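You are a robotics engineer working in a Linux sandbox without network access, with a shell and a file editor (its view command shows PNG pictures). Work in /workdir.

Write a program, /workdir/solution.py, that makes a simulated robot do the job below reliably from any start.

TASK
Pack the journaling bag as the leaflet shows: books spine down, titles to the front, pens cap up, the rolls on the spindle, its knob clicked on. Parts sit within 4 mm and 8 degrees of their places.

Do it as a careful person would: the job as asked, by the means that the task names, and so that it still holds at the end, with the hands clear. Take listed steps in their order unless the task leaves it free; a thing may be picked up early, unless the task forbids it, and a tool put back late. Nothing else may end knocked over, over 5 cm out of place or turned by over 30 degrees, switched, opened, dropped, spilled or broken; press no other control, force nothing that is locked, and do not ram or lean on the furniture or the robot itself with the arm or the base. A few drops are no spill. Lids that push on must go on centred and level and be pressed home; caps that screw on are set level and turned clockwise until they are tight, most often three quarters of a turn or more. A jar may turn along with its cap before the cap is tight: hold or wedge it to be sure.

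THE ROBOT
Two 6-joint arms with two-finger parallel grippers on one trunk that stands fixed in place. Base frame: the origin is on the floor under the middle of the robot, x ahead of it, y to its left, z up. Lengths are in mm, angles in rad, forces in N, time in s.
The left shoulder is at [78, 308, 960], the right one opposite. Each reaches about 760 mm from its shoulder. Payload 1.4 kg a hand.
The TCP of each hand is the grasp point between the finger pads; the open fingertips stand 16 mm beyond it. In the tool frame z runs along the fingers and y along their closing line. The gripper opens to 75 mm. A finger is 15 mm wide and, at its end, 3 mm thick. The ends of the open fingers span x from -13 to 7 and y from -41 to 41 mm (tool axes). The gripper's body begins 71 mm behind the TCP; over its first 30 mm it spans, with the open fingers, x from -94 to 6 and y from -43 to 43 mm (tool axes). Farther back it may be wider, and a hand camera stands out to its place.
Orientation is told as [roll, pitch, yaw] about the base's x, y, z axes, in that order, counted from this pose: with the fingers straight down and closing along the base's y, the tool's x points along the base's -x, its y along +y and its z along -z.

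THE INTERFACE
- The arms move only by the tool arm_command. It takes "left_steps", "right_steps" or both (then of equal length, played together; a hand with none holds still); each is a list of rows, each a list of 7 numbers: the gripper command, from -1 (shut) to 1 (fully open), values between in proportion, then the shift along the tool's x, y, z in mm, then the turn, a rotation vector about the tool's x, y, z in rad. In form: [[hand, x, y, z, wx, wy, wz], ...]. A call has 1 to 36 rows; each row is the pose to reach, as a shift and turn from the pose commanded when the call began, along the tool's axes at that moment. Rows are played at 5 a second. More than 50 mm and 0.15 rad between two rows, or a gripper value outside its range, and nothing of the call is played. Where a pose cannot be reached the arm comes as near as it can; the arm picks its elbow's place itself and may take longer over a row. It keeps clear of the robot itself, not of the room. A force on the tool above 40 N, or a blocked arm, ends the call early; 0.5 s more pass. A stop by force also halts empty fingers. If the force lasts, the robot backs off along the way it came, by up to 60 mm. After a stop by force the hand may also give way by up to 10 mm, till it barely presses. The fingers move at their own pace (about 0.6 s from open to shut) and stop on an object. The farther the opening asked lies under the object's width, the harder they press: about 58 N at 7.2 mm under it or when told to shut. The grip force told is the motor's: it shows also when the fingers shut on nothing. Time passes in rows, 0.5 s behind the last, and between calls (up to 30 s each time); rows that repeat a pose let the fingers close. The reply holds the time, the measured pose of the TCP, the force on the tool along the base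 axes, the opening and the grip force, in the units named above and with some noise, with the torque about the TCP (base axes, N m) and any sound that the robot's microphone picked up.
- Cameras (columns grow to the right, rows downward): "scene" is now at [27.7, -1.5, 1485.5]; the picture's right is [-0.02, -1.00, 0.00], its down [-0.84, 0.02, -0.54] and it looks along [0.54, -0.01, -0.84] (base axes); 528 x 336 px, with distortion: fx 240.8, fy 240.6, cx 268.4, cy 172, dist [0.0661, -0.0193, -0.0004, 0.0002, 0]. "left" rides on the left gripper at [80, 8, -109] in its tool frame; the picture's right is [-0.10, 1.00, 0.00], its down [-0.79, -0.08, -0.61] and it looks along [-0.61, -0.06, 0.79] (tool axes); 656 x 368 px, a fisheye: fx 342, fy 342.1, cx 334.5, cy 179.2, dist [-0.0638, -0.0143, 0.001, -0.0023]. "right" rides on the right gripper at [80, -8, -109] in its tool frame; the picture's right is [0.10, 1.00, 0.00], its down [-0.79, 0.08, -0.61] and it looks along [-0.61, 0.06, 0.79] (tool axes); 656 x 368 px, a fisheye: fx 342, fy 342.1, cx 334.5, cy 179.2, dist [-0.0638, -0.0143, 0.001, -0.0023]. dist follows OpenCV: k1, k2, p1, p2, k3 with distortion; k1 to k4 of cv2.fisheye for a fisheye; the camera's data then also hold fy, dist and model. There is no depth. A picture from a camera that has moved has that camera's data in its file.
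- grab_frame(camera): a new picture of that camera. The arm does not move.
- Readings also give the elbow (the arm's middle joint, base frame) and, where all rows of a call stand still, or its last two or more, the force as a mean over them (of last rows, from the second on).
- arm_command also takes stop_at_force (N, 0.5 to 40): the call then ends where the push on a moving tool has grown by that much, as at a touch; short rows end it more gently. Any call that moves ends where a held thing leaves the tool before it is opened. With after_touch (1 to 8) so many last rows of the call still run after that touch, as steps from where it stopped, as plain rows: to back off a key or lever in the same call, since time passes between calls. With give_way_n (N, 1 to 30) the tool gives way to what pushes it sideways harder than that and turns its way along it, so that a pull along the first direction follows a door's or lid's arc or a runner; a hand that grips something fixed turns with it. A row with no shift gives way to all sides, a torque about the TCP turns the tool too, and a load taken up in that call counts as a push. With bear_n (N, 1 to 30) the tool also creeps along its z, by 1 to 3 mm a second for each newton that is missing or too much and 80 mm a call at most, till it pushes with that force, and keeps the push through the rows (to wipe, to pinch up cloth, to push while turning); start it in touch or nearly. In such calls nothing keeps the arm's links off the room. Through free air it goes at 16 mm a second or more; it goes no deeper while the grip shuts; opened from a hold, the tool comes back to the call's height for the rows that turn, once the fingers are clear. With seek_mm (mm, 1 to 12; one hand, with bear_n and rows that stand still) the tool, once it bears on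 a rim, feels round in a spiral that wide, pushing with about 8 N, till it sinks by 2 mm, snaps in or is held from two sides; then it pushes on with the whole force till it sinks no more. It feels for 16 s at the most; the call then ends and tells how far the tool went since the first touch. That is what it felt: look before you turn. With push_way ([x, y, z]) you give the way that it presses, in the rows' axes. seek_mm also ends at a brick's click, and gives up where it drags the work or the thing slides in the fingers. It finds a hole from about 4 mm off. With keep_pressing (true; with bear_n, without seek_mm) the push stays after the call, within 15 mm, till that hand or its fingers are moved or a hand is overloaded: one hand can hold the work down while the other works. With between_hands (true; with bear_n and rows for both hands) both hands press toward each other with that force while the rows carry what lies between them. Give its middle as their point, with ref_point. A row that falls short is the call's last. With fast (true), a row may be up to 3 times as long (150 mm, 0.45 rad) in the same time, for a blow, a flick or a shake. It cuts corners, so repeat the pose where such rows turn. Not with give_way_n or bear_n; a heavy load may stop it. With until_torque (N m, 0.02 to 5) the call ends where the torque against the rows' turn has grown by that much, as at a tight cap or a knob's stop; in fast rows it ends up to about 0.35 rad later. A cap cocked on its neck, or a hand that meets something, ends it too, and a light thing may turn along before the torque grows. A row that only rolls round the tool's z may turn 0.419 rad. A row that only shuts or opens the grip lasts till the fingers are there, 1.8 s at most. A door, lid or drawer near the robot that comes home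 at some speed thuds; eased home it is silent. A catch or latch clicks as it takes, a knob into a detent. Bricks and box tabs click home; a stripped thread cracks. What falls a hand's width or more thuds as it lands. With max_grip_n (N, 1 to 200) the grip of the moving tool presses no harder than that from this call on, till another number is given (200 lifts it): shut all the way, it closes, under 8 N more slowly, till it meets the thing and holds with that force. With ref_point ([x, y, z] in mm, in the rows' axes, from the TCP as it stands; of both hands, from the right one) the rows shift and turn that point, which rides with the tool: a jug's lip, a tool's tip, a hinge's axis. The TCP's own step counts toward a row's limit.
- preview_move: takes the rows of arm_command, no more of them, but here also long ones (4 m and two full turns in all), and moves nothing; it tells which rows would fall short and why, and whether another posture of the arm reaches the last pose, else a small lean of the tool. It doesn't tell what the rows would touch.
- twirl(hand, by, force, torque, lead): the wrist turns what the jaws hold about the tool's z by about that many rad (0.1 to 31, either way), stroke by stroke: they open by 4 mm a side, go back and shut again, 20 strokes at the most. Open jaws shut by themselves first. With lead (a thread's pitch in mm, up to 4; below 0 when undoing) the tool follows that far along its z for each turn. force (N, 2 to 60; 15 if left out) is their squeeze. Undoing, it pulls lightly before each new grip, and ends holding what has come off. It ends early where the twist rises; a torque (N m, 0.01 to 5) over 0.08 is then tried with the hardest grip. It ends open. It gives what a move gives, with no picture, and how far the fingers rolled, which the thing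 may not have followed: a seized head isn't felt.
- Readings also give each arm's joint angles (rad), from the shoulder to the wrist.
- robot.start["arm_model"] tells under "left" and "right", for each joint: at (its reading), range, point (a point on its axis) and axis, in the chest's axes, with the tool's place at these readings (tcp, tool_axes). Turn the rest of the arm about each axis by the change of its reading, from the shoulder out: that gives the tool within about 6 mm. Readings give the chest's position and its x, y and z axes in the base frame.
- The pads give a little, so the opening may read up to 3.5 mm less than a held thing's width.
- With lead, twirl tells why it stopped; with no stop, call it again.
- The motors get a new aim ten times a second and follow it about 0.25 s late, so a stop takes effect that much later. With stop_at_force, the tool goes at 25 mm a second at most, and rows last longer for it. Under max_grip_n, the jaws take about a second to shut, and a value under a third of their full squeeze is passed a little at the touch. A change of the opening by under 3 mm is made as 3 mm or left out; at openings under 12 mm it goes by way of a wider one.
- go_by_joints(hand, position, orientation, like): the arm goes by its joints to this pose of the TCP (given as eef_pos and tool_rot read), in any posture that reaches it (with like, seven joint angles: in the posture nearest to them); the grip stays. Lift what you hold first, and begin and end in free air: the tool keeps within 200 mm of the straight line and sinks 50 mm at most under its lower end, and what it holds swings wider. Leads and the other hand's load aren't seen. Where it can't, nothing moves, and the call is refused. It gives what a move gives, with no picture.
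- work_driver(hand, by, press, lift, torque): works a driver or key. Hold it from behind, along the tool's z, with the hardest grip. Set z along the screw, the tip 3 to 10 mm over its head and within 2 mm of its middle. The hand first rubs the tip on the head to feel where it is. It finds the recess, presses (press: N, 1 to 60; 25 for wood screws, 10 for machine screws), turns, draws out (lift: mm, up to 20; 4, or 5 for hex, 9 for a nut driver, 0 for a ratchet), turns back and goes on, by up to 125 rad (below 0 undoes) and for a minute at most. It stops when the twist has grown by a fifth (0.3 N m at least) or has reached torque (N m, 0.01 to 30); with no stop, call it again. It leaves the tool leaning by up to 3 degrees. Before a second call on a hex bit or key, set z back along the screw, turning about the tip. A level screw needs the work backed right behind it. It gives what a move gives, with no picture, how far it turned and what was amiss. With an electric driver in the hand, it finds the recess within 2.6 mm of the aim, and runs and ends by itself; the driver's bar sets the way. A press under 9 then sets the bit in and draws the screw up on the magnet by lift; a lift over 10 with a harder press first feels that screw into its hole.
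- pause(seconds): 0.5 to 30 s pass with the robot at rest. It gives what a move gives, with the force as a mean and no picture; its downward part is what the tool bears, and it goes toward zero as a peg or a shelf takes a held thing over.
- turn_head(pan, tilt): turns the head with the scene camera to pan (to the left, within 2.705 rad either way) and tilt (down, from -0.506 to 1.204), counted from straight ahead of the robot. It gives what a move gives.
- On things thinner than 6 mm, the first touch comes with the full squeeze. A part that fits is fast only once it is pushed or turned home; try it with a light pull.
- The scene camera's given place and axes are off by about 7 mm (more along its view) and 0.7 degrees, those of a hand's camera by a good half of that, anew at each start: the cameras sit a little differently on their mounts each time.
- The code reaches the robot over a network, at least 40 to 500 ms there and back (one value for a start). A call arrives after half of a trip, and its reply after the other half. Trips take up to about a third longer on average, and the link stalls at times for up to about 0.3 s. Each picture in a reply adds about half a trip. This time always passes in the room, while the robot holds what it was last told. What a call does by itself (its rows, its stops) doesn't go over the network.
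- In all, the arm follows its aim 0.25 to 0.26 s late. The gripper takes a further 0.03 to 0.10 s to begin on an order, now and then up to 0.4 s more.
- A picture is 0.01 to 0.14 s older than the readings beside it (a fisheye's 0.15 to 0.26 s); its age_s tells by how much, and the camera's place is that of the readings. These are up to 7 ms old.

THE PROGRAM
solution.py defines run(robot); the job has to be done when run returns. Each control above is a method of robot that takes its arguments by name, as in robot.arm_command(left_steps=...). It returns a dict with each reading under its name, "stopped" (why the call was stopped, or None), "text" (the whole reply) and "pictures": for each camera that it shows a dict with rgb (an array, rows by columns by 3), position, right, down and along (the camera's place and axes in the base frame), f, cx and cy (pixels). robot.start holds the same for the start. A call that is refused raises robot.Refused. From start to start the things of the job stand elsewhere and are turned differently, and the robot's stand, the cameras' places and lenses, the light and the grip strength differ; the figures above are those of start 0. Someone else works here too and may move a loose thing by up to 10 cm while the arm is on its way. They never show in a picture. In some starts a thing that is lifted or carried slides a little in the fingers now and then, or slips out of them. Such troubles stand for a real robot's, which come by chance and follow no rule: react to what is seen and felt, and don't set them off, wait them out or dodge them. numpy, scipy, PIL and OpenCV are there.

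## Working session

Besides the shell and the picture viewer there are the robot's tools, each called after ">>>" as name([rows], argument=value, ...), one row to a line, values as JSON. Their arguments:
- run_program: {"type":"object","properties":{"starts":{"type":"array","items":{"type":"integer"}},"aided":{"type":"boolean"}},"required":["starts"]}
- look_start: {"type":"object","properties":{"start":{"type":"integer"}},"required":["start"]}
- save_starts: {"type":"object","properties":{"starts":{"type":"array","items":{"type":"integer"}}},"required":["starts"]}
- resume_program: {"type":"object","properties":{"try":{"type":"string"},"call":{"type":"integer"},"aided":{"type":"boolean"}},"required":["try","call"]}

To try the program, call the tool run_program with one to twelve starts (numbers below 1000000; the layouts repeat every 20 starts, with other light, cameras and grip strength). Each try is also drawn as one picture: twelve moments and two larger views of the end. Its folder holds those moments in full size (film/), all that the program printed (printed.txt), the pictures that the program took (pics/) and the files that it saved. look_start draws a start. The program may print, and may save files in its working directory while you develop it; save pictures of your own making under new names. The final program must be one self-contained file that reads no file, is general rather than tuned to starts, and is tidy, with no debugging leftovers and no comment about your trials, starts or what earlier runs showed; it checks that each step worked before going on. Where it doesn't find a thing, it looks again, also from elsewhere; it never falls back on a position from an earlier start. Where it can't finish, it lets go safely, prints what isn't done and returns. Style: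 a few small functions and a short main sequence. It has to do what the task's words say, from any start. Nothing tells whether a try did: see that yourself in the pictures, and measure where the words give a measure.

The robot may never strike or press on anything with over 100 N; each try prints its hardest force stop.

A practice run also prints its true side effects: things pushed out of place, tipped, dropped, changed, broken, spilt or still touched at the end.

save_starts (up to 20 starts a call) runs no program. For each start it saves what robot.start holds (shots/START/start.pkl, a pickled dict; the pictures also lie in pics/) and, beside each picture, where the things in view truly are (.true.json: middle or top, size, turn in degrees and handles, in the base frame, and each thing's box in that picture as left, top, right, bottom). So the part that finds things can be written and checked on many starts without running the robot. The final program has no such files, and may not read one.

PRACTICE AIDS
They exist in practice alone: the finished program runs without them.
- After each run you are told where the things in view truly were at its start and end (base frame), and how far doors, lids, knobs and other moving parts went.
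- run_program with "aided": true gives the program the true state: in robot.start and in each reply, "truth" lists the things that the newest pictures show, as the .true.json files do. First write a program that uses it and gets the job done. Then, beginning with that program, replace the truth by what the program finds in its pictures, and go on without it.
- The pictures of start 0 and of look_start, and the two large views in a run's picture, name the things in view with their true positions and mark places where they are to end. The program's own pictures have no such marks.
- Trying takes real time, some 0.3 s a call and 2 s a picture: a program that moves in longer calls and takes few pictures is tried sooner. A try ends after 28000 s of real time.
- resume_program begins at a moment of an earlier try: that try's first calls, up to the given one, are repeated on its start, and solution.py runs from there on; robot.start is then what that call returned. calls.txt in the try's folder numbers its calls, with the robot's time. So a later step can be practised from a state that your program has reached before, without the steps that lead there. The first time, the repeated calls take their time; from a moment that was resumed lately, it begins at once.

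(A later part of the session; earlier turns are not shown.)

```bash
cd /workdir; ls; wc -l src/p*.py; cat dev/build.sh; cat dev/hook.py; cat dev/e5.py
```

```text
dev
pics
runs
shots
solution.py
src
start0
v
  118 src/p1_geometry.py
  129 src/p2_solids.py
  122 src/p3_things.py
  151 src/p4_belief.py
  273 src/p5_vision.py
  113 src/p6_arms.py
  233 src/p7_paths.py
  253 src/p8_room.py
  283 src/p9_job.py
 1675 total
#!/bin/bash
# build.sh [experiment.py] : dev build of solution.py
cd /workdir; cat src/p[0-9]*.py dev/hook.py ${1:+dev/$1} > solution.py; python -c "compile(open('solution.py').read(),'s','exec')"


# ================================================================ development hook
import pickle, time, traceback, sys, os
np.set_printoptions(suppress=True, linewidth=170, precision=1)
LOG = []; REAL = {}; SHOTS = []; LASTFIT = []; STATE = {}
NOTES = open('notes.txt', 'w') if 'run_path' in __name__ else sys.stdout
def say(*a): print(f'[{len(LOG)}]', *a, flush=True, file=NOTES)
class Spy:
    def __init__(s, robot): s.r, s.start, s.Refused = robot, robot.start, robot.Refused
    def __getattr__(s, name):
        if name.startswith('__'): raise AttributeError(name)
        def call(**kw):
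            t0 = time.time(); r = getattr(s.r, name)(**kw); REAL[name] = REAL.get(name, 0) + time.time() - t0
            slim = dict(r)
            if 'pictures' in r: slim['pictures'] = {k: {**p, 'rgb': None} for k, p in r['pictures'].items()}
            LOG.append((name, kw, slim)); s.last = r
            for line in r.get('text', '').split('\n'):
                if any(w in line.lower() for w in ('sound', 'click', 'thud', 'heard', 'microphone', 'left the', 'slip')): say('TEXT', line[:200])
            if r.get('stopped'): say('STOPPED', r['stopped'])
            return r
        return call
    def __reduce__(s): return (int, (0,))
def wrap(owner, name, after=None, before=None):
    old = getattr(owner, name) if not isinstance(owner, dict) else owner[name]
    def new(*a, **k):
        if before: before(*a, **k)
        r = old(*a, **k)
        if after: after(r, *a, **k)
        return r
    setattr(owner, name, new) if not isinstance(owner, dict) else owner.__setitem__(name, new)
wrap(Room, 'fit', lambda fit, *a: LASTFIT.append(fit))
def after_track(ok, room, view, camera, thing):
    if not SHOTS or SHOTS[-1]['call'] != len(LOG): SHOTS.append(dict(call=len(LOG), fits={}))
    s = SHOTS[-1]; fit = LASTFIT[0] if len(LASTFIT) == 1 or LASTFIT[-1].quality < LASTFIT[0].quality else LASTFIT[-1]
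    s['fits'][thing.name] = (fit.quality, fit.length, max([f.step for f in LASTFIT if f.quality > 0.9 * fit.quality] or [fit.step], key=np.linalg.norm), LASTFIT[0].quality); LASTFIT.clear()
    s['camera'] = camera.pose; s['poses'] = {t.name: t.pose for t in room.known()}; s['arms'] = [(a.side, a.opening, a.pose) for a in room.arms]
wrap(Room, 'track', after_track)
def fits(named=()): return ' '.join(f"{n[:6]}:{f'{q0:.2f}>' if q > q0 * 1.07 else ''}{q:.2f}/{l:.0f}/{np.linalg.norm(st[:3]):.1f}" for n, (q, l, st, q0) in SHOTS[-1]['fits'].items() if l > 60 or n in named)
wrap(Room, 'look', lambda r, room, arm, *p: say('  look', arm.name[0], fits([t.name for t in p])))
wrap(globals(), 'appraise', lambda r, views, shape, pose, scene: r[0] > 0.25 and say('  appraise', len(views), f'{shape.radius:.0f} {r[0]:.2f}', r[1][:2, 3]))
wrap(Room, 'find_parts', lambda r, room, parts, views: [say('found' if t.found else 'MISSING', t.name, t.pose[:2, 3], np.degrees(heading(t.pose)).round()) for t in parts])
wrap(globals(), 'plan_move', lambda p, room, part, place: say('PLAN', part.name, p.arm.name, f'{p.cost:.1f} w{p.width:.0f}', p.grip[:3, 3], p.grip[:3, 2], p.place.carrier, p.place.pose[:2, 3]))
wrap(globals(), 'take', lambda r, room, part, plan: say('taken', f'{plan.arm.opening:.1f}', step_of(inverse(plan.grip) @ inverse(part.local)) * (1, 1, 1, 57, 57, 57)))
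def offs(i): s = step_of(inverse(i.mouth) @ i.part.pose); return f'xyz {s[:3]} deg {np.degrees(s[3:])} F {i.arm.force}'
wrap(Insertion, '__init__', lambda r, i, *a: say('insertion', f'cost {i.cost:.1f} gap {i.gap}'))
wrap(Insertion, 'move', lambda r, i, way, tilt, stages, *a, **k: say('   move', np.array(stages[-1], float), way, np.degrees(tilt), offs(i)))
wrap(Insertion, 'enter', lambda r, i: say('ENTER', i.part.name, r))
wrap(Insertion, 'sink', lambda r, i: say('SINK', i.part.name, r, offs(i)))
wrap(Insertion, 'click', lambda r, i: say('CLICK', r, offs(i)))
wrap(globals(), 'slide', lambda r, arm, pose, height, pace, touching=False: touching and say('   slide', height, f'{(arm.pose - pose)[:3, 3]}', arm.force))
wrap(globals(), 'recover', None, lambda room, m: say('MISHAP', m))
def after_pack(ok, room, part):
    e = step_of(inverse(leaflet()[part.name].pose) @ part.local); say('PACKED' if ok else 'FAILED', part.name, e[:3], np.degrees(e[3:5])); dump()
wrap(globals(), 'pack', after_pack, lambda room, part: (say('=====', part.name), checkpoint(room)))
def register():
    import types
    m = types.ModuleType('<run_path>'); m.__dict__.update(globals()); sys.modules['<run_path>'] = m
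def checkpoint(room):
    if 'run_path' in __name__:
        register(); keep = room.clutter.points, {n: t.shape for n, t in room.things.items()}; room.clutter.points = None
        for t in room.things.values(): t.shape = None
        pickle.dump(room, open(f'ck_{len(LOG)}.pkl', 'wb')); room.clutter.points = keep[0]
        for n, t in room.things.items(): t.shape = keep[1][n]
def restore(robot, folder, call):
    register(); room = pickle.load(open(f'/workdir/runs/{folder}/ck_{call}.pkl', 'rb'))
    room.robot = robot; LOG.extend([None] * call); room.clutter.points = Clutter().points
    shapes = {'bag': bag_shape(), 'rack': rack_shape(), 'block': block_shape()} | part_shapes()
    for n, t in room.things.items(): t.shape = shapes[n]
    for a in room.arms: a.robot = robot
    return room
def dump():
    if 'run_path' in __name__: pickle.dump(dict(start={k: v for k, v in STATE['start'].items() if k != 'pictures'}, log=LOG, shots=SHOTS), open('log.pkl', 'wb'))
_run = run
def run(robot):
    spy = Spy(robot); t0 = time.time(); STATE['start'] = robot.start
    try: globals().get('experiment', _run)(spy)
    except BaseException: print("CRASH"); traceback.print_exc(file=NOTES)
    print(f'end real {time.time() - t0:.0f}s cpu {time.process_time():.0f}s rss {__import__("resource").getrusage(0).ru_maxrss // 1000}', {k: round(v) for k, v in REAL.items()})
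    dump()

TRIES = 4
def experiment(robot):
    room = Room(robot); room.survey(); failed = []
    for name in leaflet():
        part = room.things[name]
        if not pack(room, part):
            failed.append(name)
            if part.carrier in room.arms:
                arm = part.carrier
                release(room, arm); room.lose(part)
    print('failed', failed)
    for arm in room.arms: room.park(arm)
```

```bash
cd /workdir; cat src/p1_geometry.py src/p2_solids.py src/p3_things.py
```

```text
"""Pack the journaling bag as its leaflet shows.

Every thing is a small model of convex solids. The models' outlines are fitted to the camera
pictures, and one Kalman filter keeps the places of the things together with the errors of the
arms and cameras. Each part is looked at, gripped, measured in the hand, set into its place and
looked at again. Lengths are in mm, angles in rad; poses are 4 x 4 matrices.
"""
import functools
import itertools
from dataclasses import dataclass

import cv2
import numpy as np
from scipy import ndimage
from scipy.spatial import ConvexHull
from scipy.spatial.transform import Rotation

TABLE_Z = 750.0
DOWN = np.diag([-1.0, 1.0, -1.0, 1.0])      # the tool's axes with the fingers straight down
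inverse = np.linalg.inv


# ---------------------------------------------------------------- poses and kinematics

def shift(x=0.0, y=0.0, z=0.0):
    x, y, z = np.broadcast_arrays(x, y, z)
    pose = np.tile(np.eye(4), x.shape + (1, 1))
    pose[..., :3, 3] = np.stack([x, y, z], -1)
    return pose


def spin(axis, angle):
    """The turn about the x (0), y (1) or z (2) axis."""
    angle = np.asarray(angle, float)
    pose = np.tile(np.eye(4), angle.shape + (1, 1))
    i, j = (axis + 1) % 3, (axis + 2) % 3
    pose[..., i, i] = pose[..., j, j] = np.cos(angle)
    pose[..., j, i], pose[..., i, j] = np.sin(angle), -np.sin(angle)
    return pose


def pose_of(step):
    """The pose for a shift and a rotation vector, six numbers."""
    step = np.asarray(step, float)
    pose = shift(step[..., 0], step[..., 1], step[..., 2])
    pose[..., :3, :3] = Rotation.from_rotvec(step[..., 3:]).as_matrix()
    return pose


def step_of(pose):
    return np.concatenate([pose[..., :3, 3], Rotation.from_matrix(pose[..., :3, :3]).as_rotvec()], -1)


def apply(pose, points):
    return np.asarray(points, float) @ np.swapaxes(pose[..., :3, :3], -1, -2) + pose[..., None, :3, 3]


def skew(v):
    return np.cross(np.eye(3), np.asarray(v)[..., None, :])


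def adjoint(pose):
    """Carries a small step in the pose's own frame over into the frame it is given in."""
    turn = pose[:3, :3]
    return np.block([[turn, skew(pose[:3, 3]) @ turn], [np.zeros((3, 3)), turn]])


def unit(v):
    return v / (np.linalg.norm(v, axis=-1, keepdims=True) + 1e-12)


def heading(pose):
    return np.arctan2(pose[..., 1, 0], pose[..., 0, 0])


def on_table(x, y, yaw):
    return shift(x, y, TABLE_Z) @ spin(2, yaw)


SHOULDER, UPPER_ARM, FOREARM, WRIST = 20.0, 264.0, (245.0, 60.0), 74.0
WRIST_IN_TOOL = np.array([-44.0, 0.0, -166.3])


def arm_base(side):
    return shift(60.0, -300.0 * side, 960.0)


def link_frames(side, q):
    """Shoulder, elbow, wrist and tool frames for six joint angles; side is 1 for the right arm."""
    q = np.moveaxis(np.asarray(q, float), -1, 0)
    shoulder = arm_base(side) @ spin(2, side * q[0]) @ shift(SHOULDER) @ spin(1, q[1])
    elbow = shoulder @ shift(z=UPPER_ARM) @ spin(1, q[2] - np.pi / 2)
    wrist = elbow @ shift(FOREARM[0], 0, FOREARM[1]) @ spin(1, q[3] - np.pi / 2)
    tool = (wrist @ shift(z=-WRIST) @ spin(0, side * (np.pi / 2 - q[4])) @ spin(2, -side * q[5])
            @ DOWN @ shift(*-WRIST_IN_TOOL))
    return shoulder, elbow, wrist, tool


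def forward(side, q):
    return link_frames(side, q)[-1]


def backward(side, tool):
    """The joint angles, elbow up, for a tool pose; the elbow is straight where it is out of reach."""
    tool = inverse(arm_base(side)) @ tool
    wrist = apply(tool, [WRIST_IN_TOOL])[..., 0, :]
    azimuth = np.arctan2(wrist[..., 1], wrist[..., 0])
    turn = spin(2, -azimuth) @ tool @ DOWN
    pitch = np.arctan2(turn[..., 0, 2], turn[..., 2, 2])
    out = np.hypot(wrist[..., 0], wrist[..., 1]) - SHOULDER + WRIST * np.sin(pitch)
    up = wrist[..., 2] + WRIST * np.cos(pitch)
    fore = np.hypot(*FOREARM)
    bend = np.arccos(np.clip((out ** 2 + up ** 2 - UPPER_ARM ** 2 - fore ** 2) / (2 * UPPER_ARM * fore), -1, 1))
    shoulder = np.arctan2(out, up) - np.arctan2(fore * np.sin(bend), UPPER_ARM + fore * np.cos(bend))
    elbow = bend + np.arctan2(FOREARM[1], FOREARM[0])
    return np.stack([side * azimuth, shoulder, elbow, pitch - shoulder - elbow + np.pi,
                     np.pi / 2 + side * np.arcsin(np.clip(turn[..., 1, 2], -1, 1)),
                     -side * np.arctan2(turn[..., 1, 0], turn[..., 1, 1])], -1)


# ---------------------------------------------------------------- solids and shapes

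FAR = 3000.0


def box(length, width, low, high, x=0.0, y=0.0):
    return np.array(list(itertools.product((x - length / 2, x + length / 2), (y - width / 2, y + width / 2),
                                           (low, high))))


def drum(diameter, low, high, x=0.0, y=0.0):
    angle = np.linspace(0, 2 * np.pi, 24, endpoint=False)
    ring = np.c_[np.cos(angle), np.sin(angle)] * diameter * 0.503 + (x, y)
    return np.vstack([np.c_[ring, np.full(24, z)] for z in (low, high)])


def hull(*corner_sets):
    return np.vstack(corner_sets)


class Solid:
    """A convex body of one colour, less the convex holes that are cut out of it."""

    def __init__(self, corners, colour, *holes):
        self.colour, self.holes = np.array(colour, float), holes
        body = ConvexHull(corners)
        self.corners, self.triangles = body.points[body.vertices], body.points[body.simplices]
        self.low, self.high, self.round = corners.min(0), corners.max(0), len(self.corners) > 24
        self.centre = (self.low + self.high) / 2
        self.radius = np.linalg.norm(corners - self.centre, axis=1).max()
        self.planes, face = np.unique(body.equations.round(5) + 0.0, axis=0, return_inverse=True)
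        face = face.ravel()
        i, k = np.nonzero(face[:, None] < face[body.neighbors])
        start, end = self.triangles[i, (k + 1) % 3], self.triangles[i, (k + 2) % 3]
        counts = np.ceil(np.linalg.norm(end - start, axis=1) / 1.5).astype(int)
        edge = np.repeat(np.arange(len(i)), counts)
        share = np.concatenate([(np.arange(n) + 0.5) / n for n in counts])[:, None]
        run = (end - start)[edge]
        sides = self.planes[face[i], :3], self.planes[face[body.neighbors[i, k]], :3]
        # Each row: a point on an edge, the piece of edge it stands for, the normals of the two faces.
        self.edges = np.stack([start[edge] + share * run, run / counts[edge, None], sides[0][edge], sides[1][edge]], 1)

    def span(self, eye, rays):
        """Where rays enter and leave the body, and the normals of the faces there."""
        slope = rays @ self.planes[:, :3].T + 1e-12
        reach = -(self.planes @ np.append(eye, 1)) / slope
        enter, leave = np.where(slope < 0, reach, 0), np.where(slope > 0, reach, np.inf)
        return enter.max(1), leave.min(1), self.planes[enter.argmax(1), :3], self.planes[leave.argmin(1), :3]

    def cast(self, eye, rays):
        """Distance, colour and normal of what the rays hit."""
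        depth, leave, normal, _ = self.span(eye, rays)
        colour = np.tile(self.colour, (len(rays), 1))
        for hole in self.holes:
            near = np.flatnonzero(toward(hole, eye, rays))
            first, last, _, wall = hole.span(eye, rays[near])
            inside = (first <= depth[near]) & (depth[near] < last)
            near = near[inside]
            depth[near], colour[near], normal[near] = last[inside], hole.colour, -wall[inside]
        return np.where(depth < leave, depth, np.inf), colour, normal

    def moved(self, pose):
        return Solid(apply(pose, self.corners), self.colour, *[hole.moved(pose) for hole in self.holes])

    def outside(self, points):
        """How far points lie outside the body; less than zero within it."""
        return (points @ self.planes[:, :3].T + self.planes[:, 3]).max(1)

    def skin(self, gap):
        """Points all over the surface, about `gap` apart."""
        points = []
        for a, b, c in self.triangles:
            n = int(np.linalg.norm([a - b, b - c, c - a], axis=1).max() / gap * 1.5) + 1
            i, j = np.triu_indices(n + 1)
            points.append(a + np.outer(i, b - a) / n + np.outer(n - j, c - a) / n)
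        points = np.vstack(points)
        points = points[np.unique((points / gap).round(), axis=0, return_index=True)[1]]
        for hole in self.holes:
            points = points[hole.outside(points) > 0]
        return points


def toward(body, eye, rays):
    """Which rays pass through the sphere round a solid or shape."""
    offset = body.centre - eye
    room = offset @ offset - body.radius ** 2
    return rays @ offset > (np.sqrt(room) if room > 0 else -np.inf)


class Shape:
    """A set of solids in one frame."""

    def __init__(self, *solids):
        self.solids = solids
        corners = np.vstack([solid.corners for solid in solids])
        self.low, self.high, self.round = corners.min(0), corners.max(0), all(solid.round for solid in solids)
        self.centre = (self.low + self.high) / 2
        self.radius = np.linalg.norm(corners - self.centre, axis=1).max()
        mouths = [hole.edges[hole.edges[:, 0, 2] > hole.corners[:, 2].max() - 1e-3] for solid in solids for hole in solid.holes]
        self.edges = np.vstack([solid.edges for solid in solids] + mouths)
        self.mouth = np.arange(len(self.edges)) >= len(self.edges) - sum(map(len, mouths))

    def skin(self):
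        return np.vstack([solid.skin(2.5) for solid in self.solids])

    def contours(self, eye):
        """The edges that may show from a place: the solids' outlines and the mouths of their holes."""
        facing = np.einsum('nij,nj->ni', self.edges[:, 2:], eye - self.edges[:, 0]) > 0
        return self.edges[(facing[:, 0] != facing[:, 1]) | self.mouth, :2]


def cast(scene, eye, rays):
    """Distance and colour of what rays hit first: the table, or one of the scene's shapes at their poses."""
    depth = np.minimum((TABLE_Z - 2 - eye[2]) / np.minimum(rays[:, 2], -1e-6), FAR)
    colour = np.tile(TABLE_COLOUR, (len(rays), 1))
    for shape, pose in scene:
        own_eye, own_rays = (eye - pose[:3, 3]) @ pose[:3, :3], rays @ pose[:3, :3]
        passing = np.flatnonzero(toward(shape, own_eye, own_rays))
        for solid in shape.solids if len(passing) else ():
            near = passing[toward(solid, own_eye, own_rays[passing])]
            if len(near):
                distance, paint, normal = solid.cast(own_eye, own_rays[near])
                hit = distance < depth[near]
                light = 0.58 + 0.42 * np.maximum(normal[hit] @ pose[2, :3], 0)
                depth[near[hit]], colour[near[hit]] = distance[hit], paint[hit] * light[:, None]
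    return depth, colour


# ---------------------------------------------------------------- what the things look like

TABLE_COLOUR = np.array([98.0, 78.0, 67.0])
WHITE, CREAM, WOOD, LEATHER = (238, 234, 230), (228, 218, 200), (160, 118, 76), (142, 118, 94)
FELT, CANVAS, SHADE, STEEL = (98, 102, 96), (210, 202, 192), (42, 42, 40), (76, 78, 84)
DECK_Z, RIM_Z, RACK_Z, BLOCK_Z = 55.0, 83.3, 28.0, 36.0      # heights; the deck is the top of the bag's insert
SPINDLE = (85.0, 32.0)
# Cuts through a finger: z, x of its far edge, y of its inner and outer face.
FINGER = [(16, -6, 0.3, 3.3), (-9, -25, 0.3, 7.4), (-50, -64, 3.6, 24), (-63, -64, 4.6, 24)]

# name: length, thickness, height, colour, y of its slot in the bag, y of its slot in the rack
BOOKS = {'ticket album': (125, 10, 80, (140, 105, 165), -0.8, -57), 'pocket diary': (140, 12, 92, (205, 115, 65), 16.7, -19),
         'sketchbook': (148, 14, 105, (45, 120, 120), 36.0, 19), 'travel journal': (160, 16, 120, (100, 75, 65), 57.3, 57)}
ROLLS = {'teal roll': (60, 125, 128), 'cream roll': (204, 196, 178), 'black roll': (62, 60, 61)}
# name: colour, place in the block; in the bag they stand in this order from the left
PENS = {'red pen': ((185, 62, 58), (0, 23)), 'orange pen': ((198, 112, 50), (-52, 69)), 'green pen': ((85, 145, 88), (52, -23)),
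        'blue pen': ((58, 92, 168), (0, 69)), 'purple pen': ((118, 77, 155), (52, 23))}
# The bag's holes. name: x, y, depth, and the diameter or the length and width
HOLES = {**{name: (-45, book[4], 40, book[0] + 3, book[1] + 2) for name, book in BOOKS.items()},
         'eraser': (-99.8, -53.8, 22, 24, 13.8), 'correction roller': (-40, -53.8, 22, 31.8, 17.8),
         'peg stamp': (22, -53.8, 22, 19.7, 19.7), 'ink pad': (85.8, -53.8, 22, 37.8, 18.7),
         'paste stick': (101.8, -20.9, 35, 21.3), 'ruler': (52, -27.9, 45, 27.5, 5.1),
         **{name: (-110 + 30 * i, -27.9, 45, 13.5) for i, name in enumerate(PENS)}}


def bag_shape():
    holes = [Solid((drum if len(size) == 1 else box)(*size, DECK_Z - depth, DECK_Z + 0.01, x, y), SHADE)
             for x, y, depth, *size in HOLES.values()]
    rim = [apply(shift(x, y, RIM_Z) @ spin(axis, np.pi / 2), drum(5.2, -half, half))
           for x, y, axis, half in ((0, -72.5, 1, 132), (0, 72.5, 1, 132), (-132.5, 0, 0, 72), (132.5, 0, 0, 72))]
    return Shape(Solid(box(266, 146.4, 0, RIM_Z), CANVAS, Solid(box(261.2, 141, 3, RIM_Z + 0.01), CANVAS)),
                 Solid(box(261.2, 141, 3, DECK_Z), FELT, *holes), *[Solid(rod, LEATHER) for rod in rim],
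                 Solid(hull(drum(27.6, DECK_Z, 98.3, *SPINDLE), drum(22.5, 98.3, 101, *SPINDLE)), (210, 165, 118)),
                 Solid(hull(drum(7.8, 101, 109.5, *SPINDLE), drum(5.5, 109.5, 111, *SPINDLE)), (210, 165, 118)),
                 Solid(box(44, 0.6, 40, 66, 0, -73.5), (125, 62, 32)))


def rack_shape():
    slots = [Solid(box(length + 4, width + 3, 6, RACK_Z + 0.01, 0, y), (50, 38, 25)) for length, width, _, _, _, y in BOOKS.values()]
    return Shape(Solid(box(180, 150, 0, RACK_Z), WOOD, *slots))


def block_shape():
    pockets = [drum(14.7, 6, BLOCK_Z + 0.01, *at) for _, at in PENS.values()] + [drum(22.3, 18, BLOCK_Z + 0.01, 0, -23)]
    pockets += [box(length, width, 18, BLOCK_Z + 0.01, x, y) for length, width, x, y in (
        (28, 6, -52, 23), (24, 14, -52, -69), (32, 18, -52, -23), (20, 20, 0, -69), (38, 19, 52, -69))]
    return Shape(Solid(box(160, 175, 0, BLOCK_Z), WOOD, *[Solid(pocket, (70, 55, 40)) for pocket in pockets]))


def book_shape(length, width, height, colour):
    covers = [Solid(box(length, 1, 0, height, 0, side * (width - 1.6) / 2), colour) for side in (-1, 1)]
    pages = [Solid(box(length - 4.5, width - 2.6, low, high), CREAM) for low, high in ((2, height - 3.3), (height - 3.3, height - 3))]
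    return Shape(*covers, *pages, Solid(box(length, width - 2.6, 0, 2), colour),
                 Solid(box(length + 0.4, width, height - 16, height - 11), (55, 52, 50)),
                 Solid(box(22, 0.3, height * 0.2, height * 0.76, -length * 0.22, 0.3 - width / 2), CREAM))


def roll_shape(colour):
    core = colour if sum(colour) > 400 else (190, 182, 170)
    return Shape(Solid(drum(41.2, 0, 14.7), colour, Solid(drum(33, -0.01, 14.71), core)),
                 Solid(drum(33, 0, 14.7), core, Solid(drum(30, -0.01, 14.71), (170, 162, 156))))


def pen_shape(colour):
    return Shape(Solid(drum(12, 0, 88), WHITE), Solid(drum(12.2, 61, 67), colour),
                 Solid(hull(drum(12.7, 88, 133), drum(9.5, 133, 135)), colour))


@functools.lru_cache(maxsize=8)
def gripper_shape(side, opening):
    """The fingers and the palm in the tool's axes; side is 1 for the right hand."""
    solids = [Solid(box(100, 100, -101, -70, -44), STEEL), Solid(box(86, 59, -70, -63, -37, -side * (opening / 2 - 5.5)), STEEL)]
    for way in (-1, 1):
        cuts = [[(x, way * (y + opening / 2), z) for x in (6, far) for y in faces] for z, far, *faces in FINGER]
        solids += [Solid(hull(lower, upper), STEEL) for lower, upper in zip(cuts, cuts[1:])]
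    return Shape(*solids)


def part_shapes():
    shapes = {name: book_shape(*book[:4]) for name, book in BOOKS.items()}
    shapes.update({name: roll_shape(colour) for name, colour in ROLLS.items()})
    shapes.update({name: pen_shape(colour) for name, (colour, _) in PENS.items()})
    return shapes | {
        'knob': Shape(Solid(drum(36, 0, 3.2), (110, 87, 75)), Solid(drum(36, 3.2, 3.5), (98, 80, 69)), Solid(drum(15.6, 3.5, 20.5), (115, 89, 72)),
                      Solid(hull(drum(15.6, 20.5, 20.6), drum(13.6, 21.9, 22)), (142, 113, 97))),
        'paste stick': Shape(Solid(drum(20, 0, 12.4), WHITE), Solid(drum(19.2, 12.4, 60.2), (88, 128, 66)),
                             Solid(hull(drum(19.7, 60.2, 84), drum(18, 84, 85)), WHITE)),
        'eraser': Shape(Solid(box(21.6, 11.6, 0, 42), (58, 78, 130)), Solid(box(20.4, 10.8, 42, 60), WHITE)),
        'correction roller': Shape(Solid(box(29, 15, 0, 51), (185, 145, 40)),
                                   Solid(hull(box(25, 11.5, 51, 52), box(8, 11.5, 71, 72)), WHITE)),
        'peg stamp': Shape(Solid(box(18, 18, 0, 59.5), (175, 135, 95)), Solid(box(18, 18, 59.5, 60), (230, 195, 155)),
                           Solid(drum(12, 60, 60.6), (165, 85, 65))),
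        'ink pad': Shape(Solid(box(35.4, 16.4, 0, 54), (180, 56, 50)), Solid(box(26, 16.8, 23, 46), WHITE)),
        'ruler': Shape(Solid(box(25.6, 3.6, 0, 150), (255, 245, 200)))}


def homes():
    """Where the parts that come in the rack or the block stand in it."""
    places = {name: ('rack', shift(0, book[5], 6)) for name, book in BOOKS.items()}
    places.update({name: ('block', shift(*at, 6)) for name, (_, at) in PENS.items()})
    return places | {'ruler': ('block', shift(-52, 23, 6)), 'paste stick': ('block', shift(0, -23, 18)),
                     'eraser': ('block', shift(-52, -69, 18))}


@dataclass
class Place:
    """Where a part goes in a carrier, how deep it goes in there, and in how many turns it looks the same."""
    carrier: str
    pose: np.ndarray
    depth: float
    turns: int


@functools.cache
def leaflet():
    """The parts' places, in the order of the leaflet's steps."""
    alike = dict.fromkeys([*PENS, 'paste stick'], 24) | {'correction roller': 2, 'ink pad': 2, 'peg stamp': 4}
    sunk = [(name, Place('bag', shift(x, y, DECK_Z - depth), depth, alike.get(name, 1))) for name, (x, y, depth, *_) in HOLES.items()]
    stacked = [(name, Place('bag', shift(*SPINDLE, DECK_Z + 15 * i), 45 - 15 * i, 24)) for i, name in enumerate(ROLLS)]
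    return dict(sunk[:len(BOOKS)] + stacked + [('knob', Place('bag', shift(*SPINDLE, 101), 10, 24))] + sunk[len(BOOKS):])
```

```bash
cd /workdir; cat src/p4_belief.py src/p5_vision.py
```

```text
# ---------------------------------------------------------------- what is known, and how well

def sigmas(along, up, tip, turn):
    """Standard deviations of a pose: sideways, upward, tipping and turning."""
    return np.array([along, along, up, tip, tip, turn], float)


def covariance(spread):
    """A spread is a row of standard deviations, or a matrix whose columns are such steps."""
    root = np.diag(spread) if np.ndim(spread) == 1 else spread
    return root @ root.T


class Belief:
    """A Kalman filter over the errors of all nodes: arms, cameras and things."""

    def __init__(self):
        self.cov, self.nodes = np.zeros((0, 0)), []

    def enrol(self, node, spread):
        count = len(self.cov)
        self.cov = np.pad(self.cov, (0, len(spread)))
        self.nodes.append(node)
        slots = np.arange(count, count + len(spread))
        self.fade(slots, spread)
        return slots

    def fade(self, slots, spread, keep=0.0):
        """Keep only a share of what is known of some numbers."""
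        self.cov[slots] *= keep
        self.cov[:, slots] *= keep
        self.loosen(slots, np.sqrt(1 - keep ** 2) * np.asarray(spread))

    def loosen(self, slots, spread):
        self.cov[np.ix_(slots, slots)] += covariance(spread)

    def spread_of(self, slope):
        return slope @ self.cov @ slope.T

    def fuse(self, slope, info, pull, final=True):
        """Take in a measurement of `slope @ errors`, given as information matrix and vector.
        One that isn't final only moves the estimates."""
        link = self.cov @ slope.T
        gain = link @ inverse(np.eye(len(info)) + info @ slope @ link)
        if final:
            self.cov -= gain @ info @ link.T
            self.cov = (self.cov + self.cov.T) / 2
        for node in self.nodes:
            node.absorb(gain[node.slots] @ pull)


class Node:
    """A frame with an uncertain pose on its carrier, or in the room where it has none."""

    def __init__(self, belief, local, spread, carrier=None):
        self.belief, self.local, self.carrier = belief, local, carrier
        self.slots = belief.enrol(self, spread)

    @property
    def pose(self):
        return self.local if self.carrier is None else self.carrier.pose @ self.local

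    def slope(self):
        """How the pose, in its own axes, depends on the belief's errors."""
        slope = np.zeros((6, len(self.belief.cov)))
        slope[:, self.slots] = np.eye(6)
        return slope if self.carrier is None else slope + adjoint(inverse(self.local)) @ self.carrier.slope()

    def slope_from(self, other):
        return self.slope() - adjoint(inverse(self.pose) @ other.pose) @ other.slope()

    def absorb(self, step):
        self.local = self.local @ pose_of(step)

    def put(self, local, spread, carrier=None):
        self.local, self.carrier = local, carrier
        self.belief.fade(self.slots, spread)

    def loosen(self, spread):
        self.belief.loosen(self.slots, spread)


class Thing(Node):
    """A node with a shape; its origin lies under its middle, with x along its length and y to its back."""

    def __init__(self, belief, name, shape):
        super().__init__(belief, np.eye(4), np.zeros(6))
        self.name, self.shape, self.found = name, shape, False

    def put(self, local, spread, carrier=None):
        super().put(local, spread, carrier)
        self.found = True


class ArmModel:
    """Where a tool truly is for its joint readings. The unknowns are joint offsets, the base's
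    place, sag under gravity, play in the first joint and a small rest that changes along the way."""
    WANDER = np.array([0.5, 0.5, 0.5, 0.003, 0.003, 0.003])
    SPREAD = np.r_[[0.035] * 6, 4, 4, 4, 0.02, 0.02, 0.01, [0.015] * 4, 0.002, WANDER]

    def __init__(self, belief, side):
        self.belief, self.side = belief, side
        self.errors = np.zeros(len(self.SPREAD))
        self.errors[16] = -0.0027
        self.slots = belief.enrol(self, self.SPREAD)
        self.joints, self.swing, self.pose = None, 0.0, None

    def true_pose(self, joints, errors=None):
        errors = self.errors if errors is None else errors
        shoulder, elbow, wrist, tool = link_frames(self.side, joints)
        hand = apply(tool, [(-44, 0, -100)])[..., 0, :]
        outward = spin(2, self.side * joints[..., 0])[..., :3, :2]
        out = [np.einsum('...i,...ij->...j', p - arm_base(self.side)[:3, 3], outward)
               for p in (elbow[..., :3, 3], wrist[..., :3, 3], hand)]
        levers = np.stack([out[0][..., 0] + out[2][..., 0], out[2][..., 0] - out[0][..., 0],
                           out[2][..., 0] - out[1][..., 0], out[2][..., 1]], -1) / (700, 400, 200, 200)
        bent = joints + errors[..., :6]
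        bent[..., 1:5] += levers * errors[..., 12:16]
        bent[..., 0] += self.swing * errors[..., 16]
        base = arm_base(self.side)
        return base @ pose_of(errors[..., 6:12]) @ inverse(base) @ forward(self.side, bent) @ pose_of(errors[..., 17:])

    def joints_for(self, pose):
        """The joint readings at which the tool truly has this pose."""
        aim = pose
        for _ in range(4):
            joints = backward(self.side, aim)
            aim = forward(self.side, joints) @ inverse(self.true_pose(joints)) @ pose
        return backward(self.side, aim)

    def read(self, reading):
        joints = backward(self.side, reading)
        if self.joints is not None:
            way = np.linalg.norm(step_of(inverse(forward(self.side, self.joints)) @ reading) * (1, 1, 1, 200, 200, 200))
            keep = np.exp(-max(way - 0.3, 0) / 150)
            self.errors[17:] *= keep
            self.belief.fade(self.slots[17:], self.WANDER, keep)
            self.swing = np.clip(self.swing + (joints[0] - self.joints[0]) / 0.0027, -1, 1)
        self.joints, self.pose = joints, self.true_pose(joints)

    def slope(self):
        nudges = np.diag(self.SPREAD * 1e-3)
        slope = np.zeros((6, len(self.belief.cov)))
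        slope[:, self.slots] = step_of(inverse(self.pose) @ self.true_pose(self.joints, self.errors + nudges)).T / nudges.diagonal()
        return slope

    def absorb(self, step):
        self.errors += step
        self.pose = self.true_pose(self.joints)


# ---------------------------------------------------------------- fitting outlines to pictures

TONE_AXES = np.array([[0.3, 1.8, 0.9], [0.5, -1.8, 0.9], [0.2, 0.0, -1.8]], np.float32)
MODEL_ERROR = np.diag(np.square([0.12, 0.12, 0.25, 0.002, 0.002, 0.001]))
RANDOM = np.random.default_rng(0)


def tone(rgb):
    """Brightness and two colour differences; their contrasts don't depend on exposure or colour cast."""
    return np.log(np.asarray(rgb, np.float32) + 12) @ TONE_AXES


def grid(*ticks):
    return np.stack(np.meshgrid(*ticks), -1).reshape(-1, len(ticks))


def lookup(image, pixels, method=cv2.INTER_LINEAR):
    pixels = pixels.astype(np.float32)
    rows = pixels.reshape(-1, pixels.shape[-2], 2)
    values = [cv2.remap(image, rows[i:i + 30000], None, method, borderMode=cv2.BORDER_REPLICATE)
              for i in range(0, len(rows), 30000)]
    return np.concatenate(values).reshape(pixels.shape[:-1] + image.shape[2:])


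def given_pose(picture):
    pose = shift(*picture['position'])
    pose[:3, :3] = Rotation.from_matrix(np.c_[picture['right'], picture['down'], picture['along']]).as_matrix()
    return pose


@functools.lru_cache(maxsize=5)
def layers_of(view):
    """A view's colours and tones with the grain smoothed out, and its tones smoothed more."""
    rgb = cv2.GaussianBlur(np.asarray(view.picture['rgb'], np.float32), (0, 0), 0.6)
    return rgb, tone(rgb), cv2.GaussianBlur(tone(view.picture['rgb']), (0, 0), 1.1)


class View:
    """A picture with the pose it was taken from, and the shapes and poses of the hands in it."""
    COARSE = np.array([164, 92])        # the size of its depth map

    def __init__(self, picture, pose, hands):
        self.picture, self.pose, self.hands = picture, pose, hands
        self.lens, self.fisheye = np.array(picture['dist'], float), picture['model'] == 'fisheye'
        self.focal, self.middle = np.array([picture['f'], picture['fy']]), np.array([picture['cx'], picture['cy']])
        self.size, self.depths = np.array(picture['rgb'].shape[1::-1]), None

    def project(self, points):
        """The pixels of points given in the camera's axes."""
        across, k = np.linalg.norm(points[..., :2], axis=-1, keepdims=True) + 1e-9, self.lens
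        angle = np.arctan2(across, points[..., 2:])
        if self.fisheye:
            radius = angle * np.polyval([k[3], k[2], k[1], k[0], 1], np.minimum(angle, 1.2) ** 2)
        else:
            radius = np.tan(np.minimum(angle, 1.2))
            radius = radius * np.polyval([k[4], k[1], k[0], 1], np.minimum(radius, 1.8) ** 2)
        return points[..., :2] / across * radius * self.focal + self.middle

    def rays(self, pixels):
        """The directions in the room that pixels look along."""
        angles = np.linspace(0, 1.05, 50)
        radii = (self.project(np.c_[np.sin(angles), 0 * angles, np.cos(angles)]) - self.middle)[:, 0] / self.focal[0]
        offsets = (pixels - self.middle) / self.focal
        angle = np.interp(np.linalg.norm(offsets, axis=1), radii, angles)[:, None]
        return np.c_[unit(offsets) * np.sin(angle), np.cos(angle)] @ self.pose[:3, :3].T

    def screen(self, scene):
        """Work out how far the view reaches at and round each pixel before a hand or a shape of the scene is in the way."""
        pixels = (grid(*map(np.arange, self.COARSE)) + 0.5) * self.size / self.COARSE - 0.5
        depth, colour = cast(self.hands + scene, self.pose[:3, 3], self.rays(pixels))
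        depth = np.where((colour == TABLE_COLOUR).all(1), FAR, depth) * self.shows(pixels, 2)
        self.depths = cv2.erode(depth.reshape(self.COARSE[::-1]).astype(np.float32), np.ones((3, 3)), borderValue=0)

    def depth_at(self, pixels):
        return lookup(self.depths, (pixels + 0.5) * np.float32(self.COARSE / self.size) - 0.5, cv2.INTER_NEAREST)

    def sharpness(self, points):
        """From 0 to 1: how well the view shows some points of the room."""
        points = apply(inverse(self.pose), points)
        distance, pixels = np.linalg.norm(points, axis=-1), self.project(points)
        return (self.depth_at(pixels) > distance - 10) * self.shows(pixels) * np.minimum(1, 330 / distance) ** 4

    def shows(self, pixels, border=3):
        inside = ((pixels > border) & (pixels < self.size - 1 - border)).all(-1)
        return inside & (np.linalg.norm((pixels - self.middle) / self.focal, axis=-1) < (0.93 if self.fisheye else 2))


def dot(a, b):
    return np.einsum('...i,...i', a, b)


def agreement(inner, outer, own, expected):
    """From 0 to 1: how much the tones on both sides of an edge show the contrast expected there,
    or the thing's own tone against some other background, or at least some contrast."""
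    seen, due = inner - outer, dot(expected, expected)
    power = dot(seen, seen)
    contrast = np.exp(-(power + due - 2 * dot(seen, expected)) / (0.15 + 0.9 * due))
    leeway = 1 / (np.float32([0.7, 0.1, 0.1]) + np.float32([0, 0.25, 0.25]) * dot(own[..., 1:], own[..., 1:])[..., None])
    colour = np.exp(-dot((inner - own) ** 2, leeway)) - np.exp(-dot((outer - own) ** 2, leeway))
    like = np.maximum(np.maximum(contrast, 0.8 * colour), 0.45 * power / (power + 0.05))
    return like * power / (power + 0.003 + 0.03 * np.minimum(due, 1))


class Outline:
    """The edges that a shape should show in a view, with the contrast expected across each."""

    def __init__(self, view, shape, pose, scene, most=500):
        self.view, self.seen_as = view, inverse(view.pose) @ pose
        eye = inverse(self.seen_as)[:3, 3]
        points, runs = np.swapaxes(shape.contours(eye), 0, 1)
        pixels = self.project(points)
        along = self.project(points + runs) - pixels
        length = np.linalg.norm(along, axis=1) * view.shows(pixels)
        gap = max(2.5, length.sum() / most / 2)
        picked = np.diff(np.floor(np.cumsum(length) / gap), prepend=0) > 0
        points, runs, pixels, along = points[picked], runs[picked], pixels[picked], along[picked]
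        normals = unit(along[:, ::-1] * (1, -1))
        aside = unit(np.cross(points - eye, runs))
        aside *= 1.5 / (((self.project(points + aside) - pixels) * normals).sum(1, keepdims=True) + 1e-9)
        sights = apply(pose, np.vstack([points, points + aside, points - aside])) - view.pose[:3, 3]
        depth, colour = cast([(shape, pose), *view.hands, *scene], view.pose[:3, 3], unit(sights))
        depth, tones = depth.reshape(3, -1), tone(colour).reshape(3, -1, 3)
        inward = np.where(depth[1] < depth[2], 1, -1).astype(np.float32)[:, None]
        own, expected = np.where(inward > 0, tones[1], tones[2]), (tones[1] - tones[2]) * inward
        distance, normals = np.linalg.norm(points - eye, axis=1), normals * inward
        strength = np.linalg.norm(expected, axis=1)
        kept = (depth[0] > distance - 1) & (depth.min(0) > distance - 40) & (strength > 0.08)
        self.points, self.pixels, self.normals, self.expected = points[kept], pixels[kept], normals[kept], expected[kept]
        self.own, self.distance, self.weights = own[kept], distance[kept], np.tanh(strength[kept] / 0.4) * gap / 2.5
        self.length = self.weights.sum() * 2.5
        lens = np.stack([self.project(self.points + 0.1 * axis) - self.pixels for axis in np.eye(3)], -1) / 0.1
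        self.slopes = np.concatenate([lens, -lens @ skew(self.points)], -1)     # pixels per step of the pose

    def project(self, points):
        return self.view.project(apply(self.seen_as, points))

    def moved(self, steps):
        return self.pixels.astype(np.float32) + np.tensordot(steps, self.slopes, (1, 2)).astype(np.float32)

    def rate(self, steps):
        """How well the picture bears out each edge after each of some steps of the pose."""
        pixels, aside = self.moved(steps), 1.7 * self.normals.astype(np.float32)
        _, _, soft = layers_of(self.view)
        return agreement(lookup(soft, pixels + aside), lookup(soft, pixels - aside), self.own, self.expected)

    def match(self, step, reach):
        """How far the picture's edges lie from the outline after a step, and how like it they are."""
        along = np.arange(-reach - 1.5, reach + 1.6, 0.5)
        strips = self.moved(step[None])[0, :, None] + self.normals[:, None] * along[:, None]
        rgb, tones = [lookup(layer, strips) for layer in layers_of(self.view)[:2]]
        like = agreement(tones[:, 6:], tones[:, :-6], self.own[:, None], self.expected[:, None])
        rise = np.linalg.norm(rgb[:, 2:] - rgb[:, :-2], axis=-1)
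        before, peak, after = rise[:, 1:-3], rise[:, 2:-2], rise[:, 3:-1]
        like = like * ((peak >= before) & (peak > after))
        best = np.arange(len(like)), (like * np.sqrt(peak) * np.exp(-(along[3:-3] / reach) ** 2)).argmax(1)
        fraction = (before - after)[best] / np.minimum((before + after - 2 * peak)[best], -1e-6)
        return along[3:-3][best[1]] + 0.25 * np.clip(fraction, -1, 1), like[best]


def align(view, shape, pose, spread, scene):
    """The step of the pose, within its covariance, after which the outline fits best."""
    values, vectors = np.linalg.eigh(spread)
    root, best = vectors * np.sqrt(np.maximum(values, 0)), np.zeros(6)
    for scale in (1.4, 0.5, 0.2, 0.08):
        outline = Outline(view, shape, pose @ pose_of(root @ best), scene, most=200)
        if len(outline.weights) < 8:
            break
        effect = np.einsum('nij,ni->nj', outline.slopes, outline.normals) @ root * scale
        pixels = np.linalg.svd(effect, compute_uv=False) / np.sqrt(len(effect))
        if pixels[0] < 0.6:
            break
        tries = RANDOM.normal(size=(int(min(60 * np.prod(1 + pixels), 6000)), 6)) * scale
        tries[0] = 0
        fit = outline.rate(tries @ root.T) @ outline.weights / outline.weights.sum()
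        best = best + tries[(fit - 0.003 * np.square(best + tries).sum(1)).argmax()]
    return root @ best


@dataclass
class Fit:
    """An outline's fit: the step to the pose seen, what the picture tells of that step, the share
    of the outline that was found, and the outline's length in pixels."""
    step: np.ndarray
    info: np.ndarray
    pull: np.ndarray
    quality: float
    length: float


def fit_outline(view, shape, pose, spread, scene):
    start = align(view, shape, pose, spread, scene)
    outline = Outline(view, shape, pose @ pose_of(start), scene)
    if len(outline.weights) < 8:
        return Fit(start, np.zeros((6, 6)), np.zeros(6), 0.0, 0.0)
    effect, step = np.einsum('nij,ni->nj', outline.slopes, outline.normals), np.zeros(6)
    for reach in (3.0, 2.0, 1.5, 1.5):
        offsets, like = outline.match(step, reach)
        offsets = offsets + effect @ step
        for _ in range(3):
            miss = offsets - effect @ step
            weights = like / (1 + (miss / (0.3 * reach)) ** 2) / 0.6 ** 2
            info = effect.T * weights @ effect
            pull = effect.T * weights @ offsets + info @ start
            step = spread @ np.linalg.solve(np.eye(6) + info @ spread, pull) - start
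    leeway = 0.8 + np.square(0.3 * view.focal[0] / outline.distance)
    quality = like * np.exp(-miss ** 2 / leeway) @ outline.weights / outline.weights.sum()
    damping = inverse(np.eye(6) + info @ MODEL_ERROR)
    return Fit(start + step, damping @ info, damping @ pull, quality, outline.length)


class Patch:
    """How a shape and the table round it should look in a view."""

    def __init__(self, view, shape, pose):
        self.view, eye = view, view.pose[:3, 3]
        corners = view.project(apply(inverse(view.pose) @ pose, hull(*[solid.corners for solid in shape.solids])))
        rim = cv2.convexHull(corners.astype(np.float32))
        border = 0.2 * np.sqrt(cv2.contourArea(rim)) + 1
        self.gap = border / 2.5
        pixels = grid(*[np.arange(low - border, high + border, self.gap) for low, high in zip(corners.min(0), corners.max(0))])
        rays = view.rays(pixels[[cv2.pointPolygonTest(rim, pixel, True) > -border for pixel in pixels.tolist()]])
        self.distance, colour = cast([(shape, pose)], eye, rays)
        self.points, self.tones = apply(inverse(view.pose), eye + rays * self.distance[:, None]), tone(colour)

    def seek(self, reach, fineness):
        """The shift along the table, up to `reach` either way, after which the picture is most like
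        the patch; that likeness, up to 1; and the share of the patch that is in sight."""
        view = self.view
        pixels = view.project(self.points)
        slopes = np.stack([view.project(self.points + way) - pixels for way in view.pose[:2, :3]])
        count = 2 * reach * np.linalg.norm(slopes[:, 0], axis=1).max() * fineness / self.gap
        shifts = grid(*[np.linspace(-reach, reach, int(count) + 2)] * 2)
        pixels = pixels.astype(np.float32) + np.tensordot(shifts.astype(np.float32), slopes.astype(np.float32), 1)
        weights = (view.depth_at(pixels) > self.distance - 10).astype(np.float32)
        seen, count = lookup(layers_of(view)[2], pixels) * weights[..., None], weights.sum(1) + 1e-3
        own, other = weights @ self.tones, seen.sum(1)
        shared = seen.reshape(len(seen), -1) @ self.tones.ravel() - dot(own, other) / count
        power = weights @ dot(self.tones, self.tones) + dot(seen, seen).sum(1) - (dot(own, own) + dot(other, other)) / count
        like, share = 2 * shared / (power + 1e-3 * count + 1e-3), count / len(self.tones)
        best = (like * np.minimum(share, 0.8)).argmax()
        return shift(*shifts[best]), like[best], share[best]


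def search(view, shape, region, stances, cell, within):
    """The best pose of a shape on the table for each of its stances and each cell of a region (x from, to,
    y from, to) that lies within some distance of the camera, as a list of score and pose."""
    found = []
    for middle in grid(*[np.arange(low + cell / 2, high + cell / 2, cell) for low, high in (region[:2], region[2:])]):
        sight = apply(inverse(view.pose), [(*middle, TABLE_Z)])
        distance = np.linalg.norm(sight)
        if distance < within and view.shows(view.project(sight), -0.3 * cell * view.focal[0] / distance)[0]:
            for pose in on_table(*middle, 0) @ stances:
                move, like, share = Patch(view, shape, pose).seek(cell / 2, 1)
                found.append((like * min(share, 0.8), move @ pose))
    return found


def appraise(views, shape, pose, scene):
    """From 0 to 1: how well the best of some views bear out a shape near a pose on the table; and the pose seen."""
    samples = apply(pose, shape.skin[::len(shape.skin) // 30 + 1])
    weights = np.array([view.sharpness(samples).mean() for view in views])
    total, weight, poses = 0.0, 0.1, [(0.0, pose)]
    for i in np.argsort(-weights)[:min(4, np.count_nonzero(weights))]:
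        seen = Patch(views[i], shape, pose).seek(10, 2)[0] @ pose
        upright = adjoint(inverse(seen) @ shift(*seen[:3, 3])) * sigmas(2, 1, 0.005, 0.25)
        fit = fit_outline(views[i], shape, seen, covariance(upright), scene)
        seen = seen @ pose_of(fit.step)
        score = (2 * fit.quality + Patch(views[i], shape, seen).seek(1, 2)[1]) / 3
        total, weight = total + weights[i] * score, weight + weights[i]
        poses.append((weights[i] * score ** 3, seen))
    return total / weight, max(poses, key=lambda entry: entry[0])[1]
```

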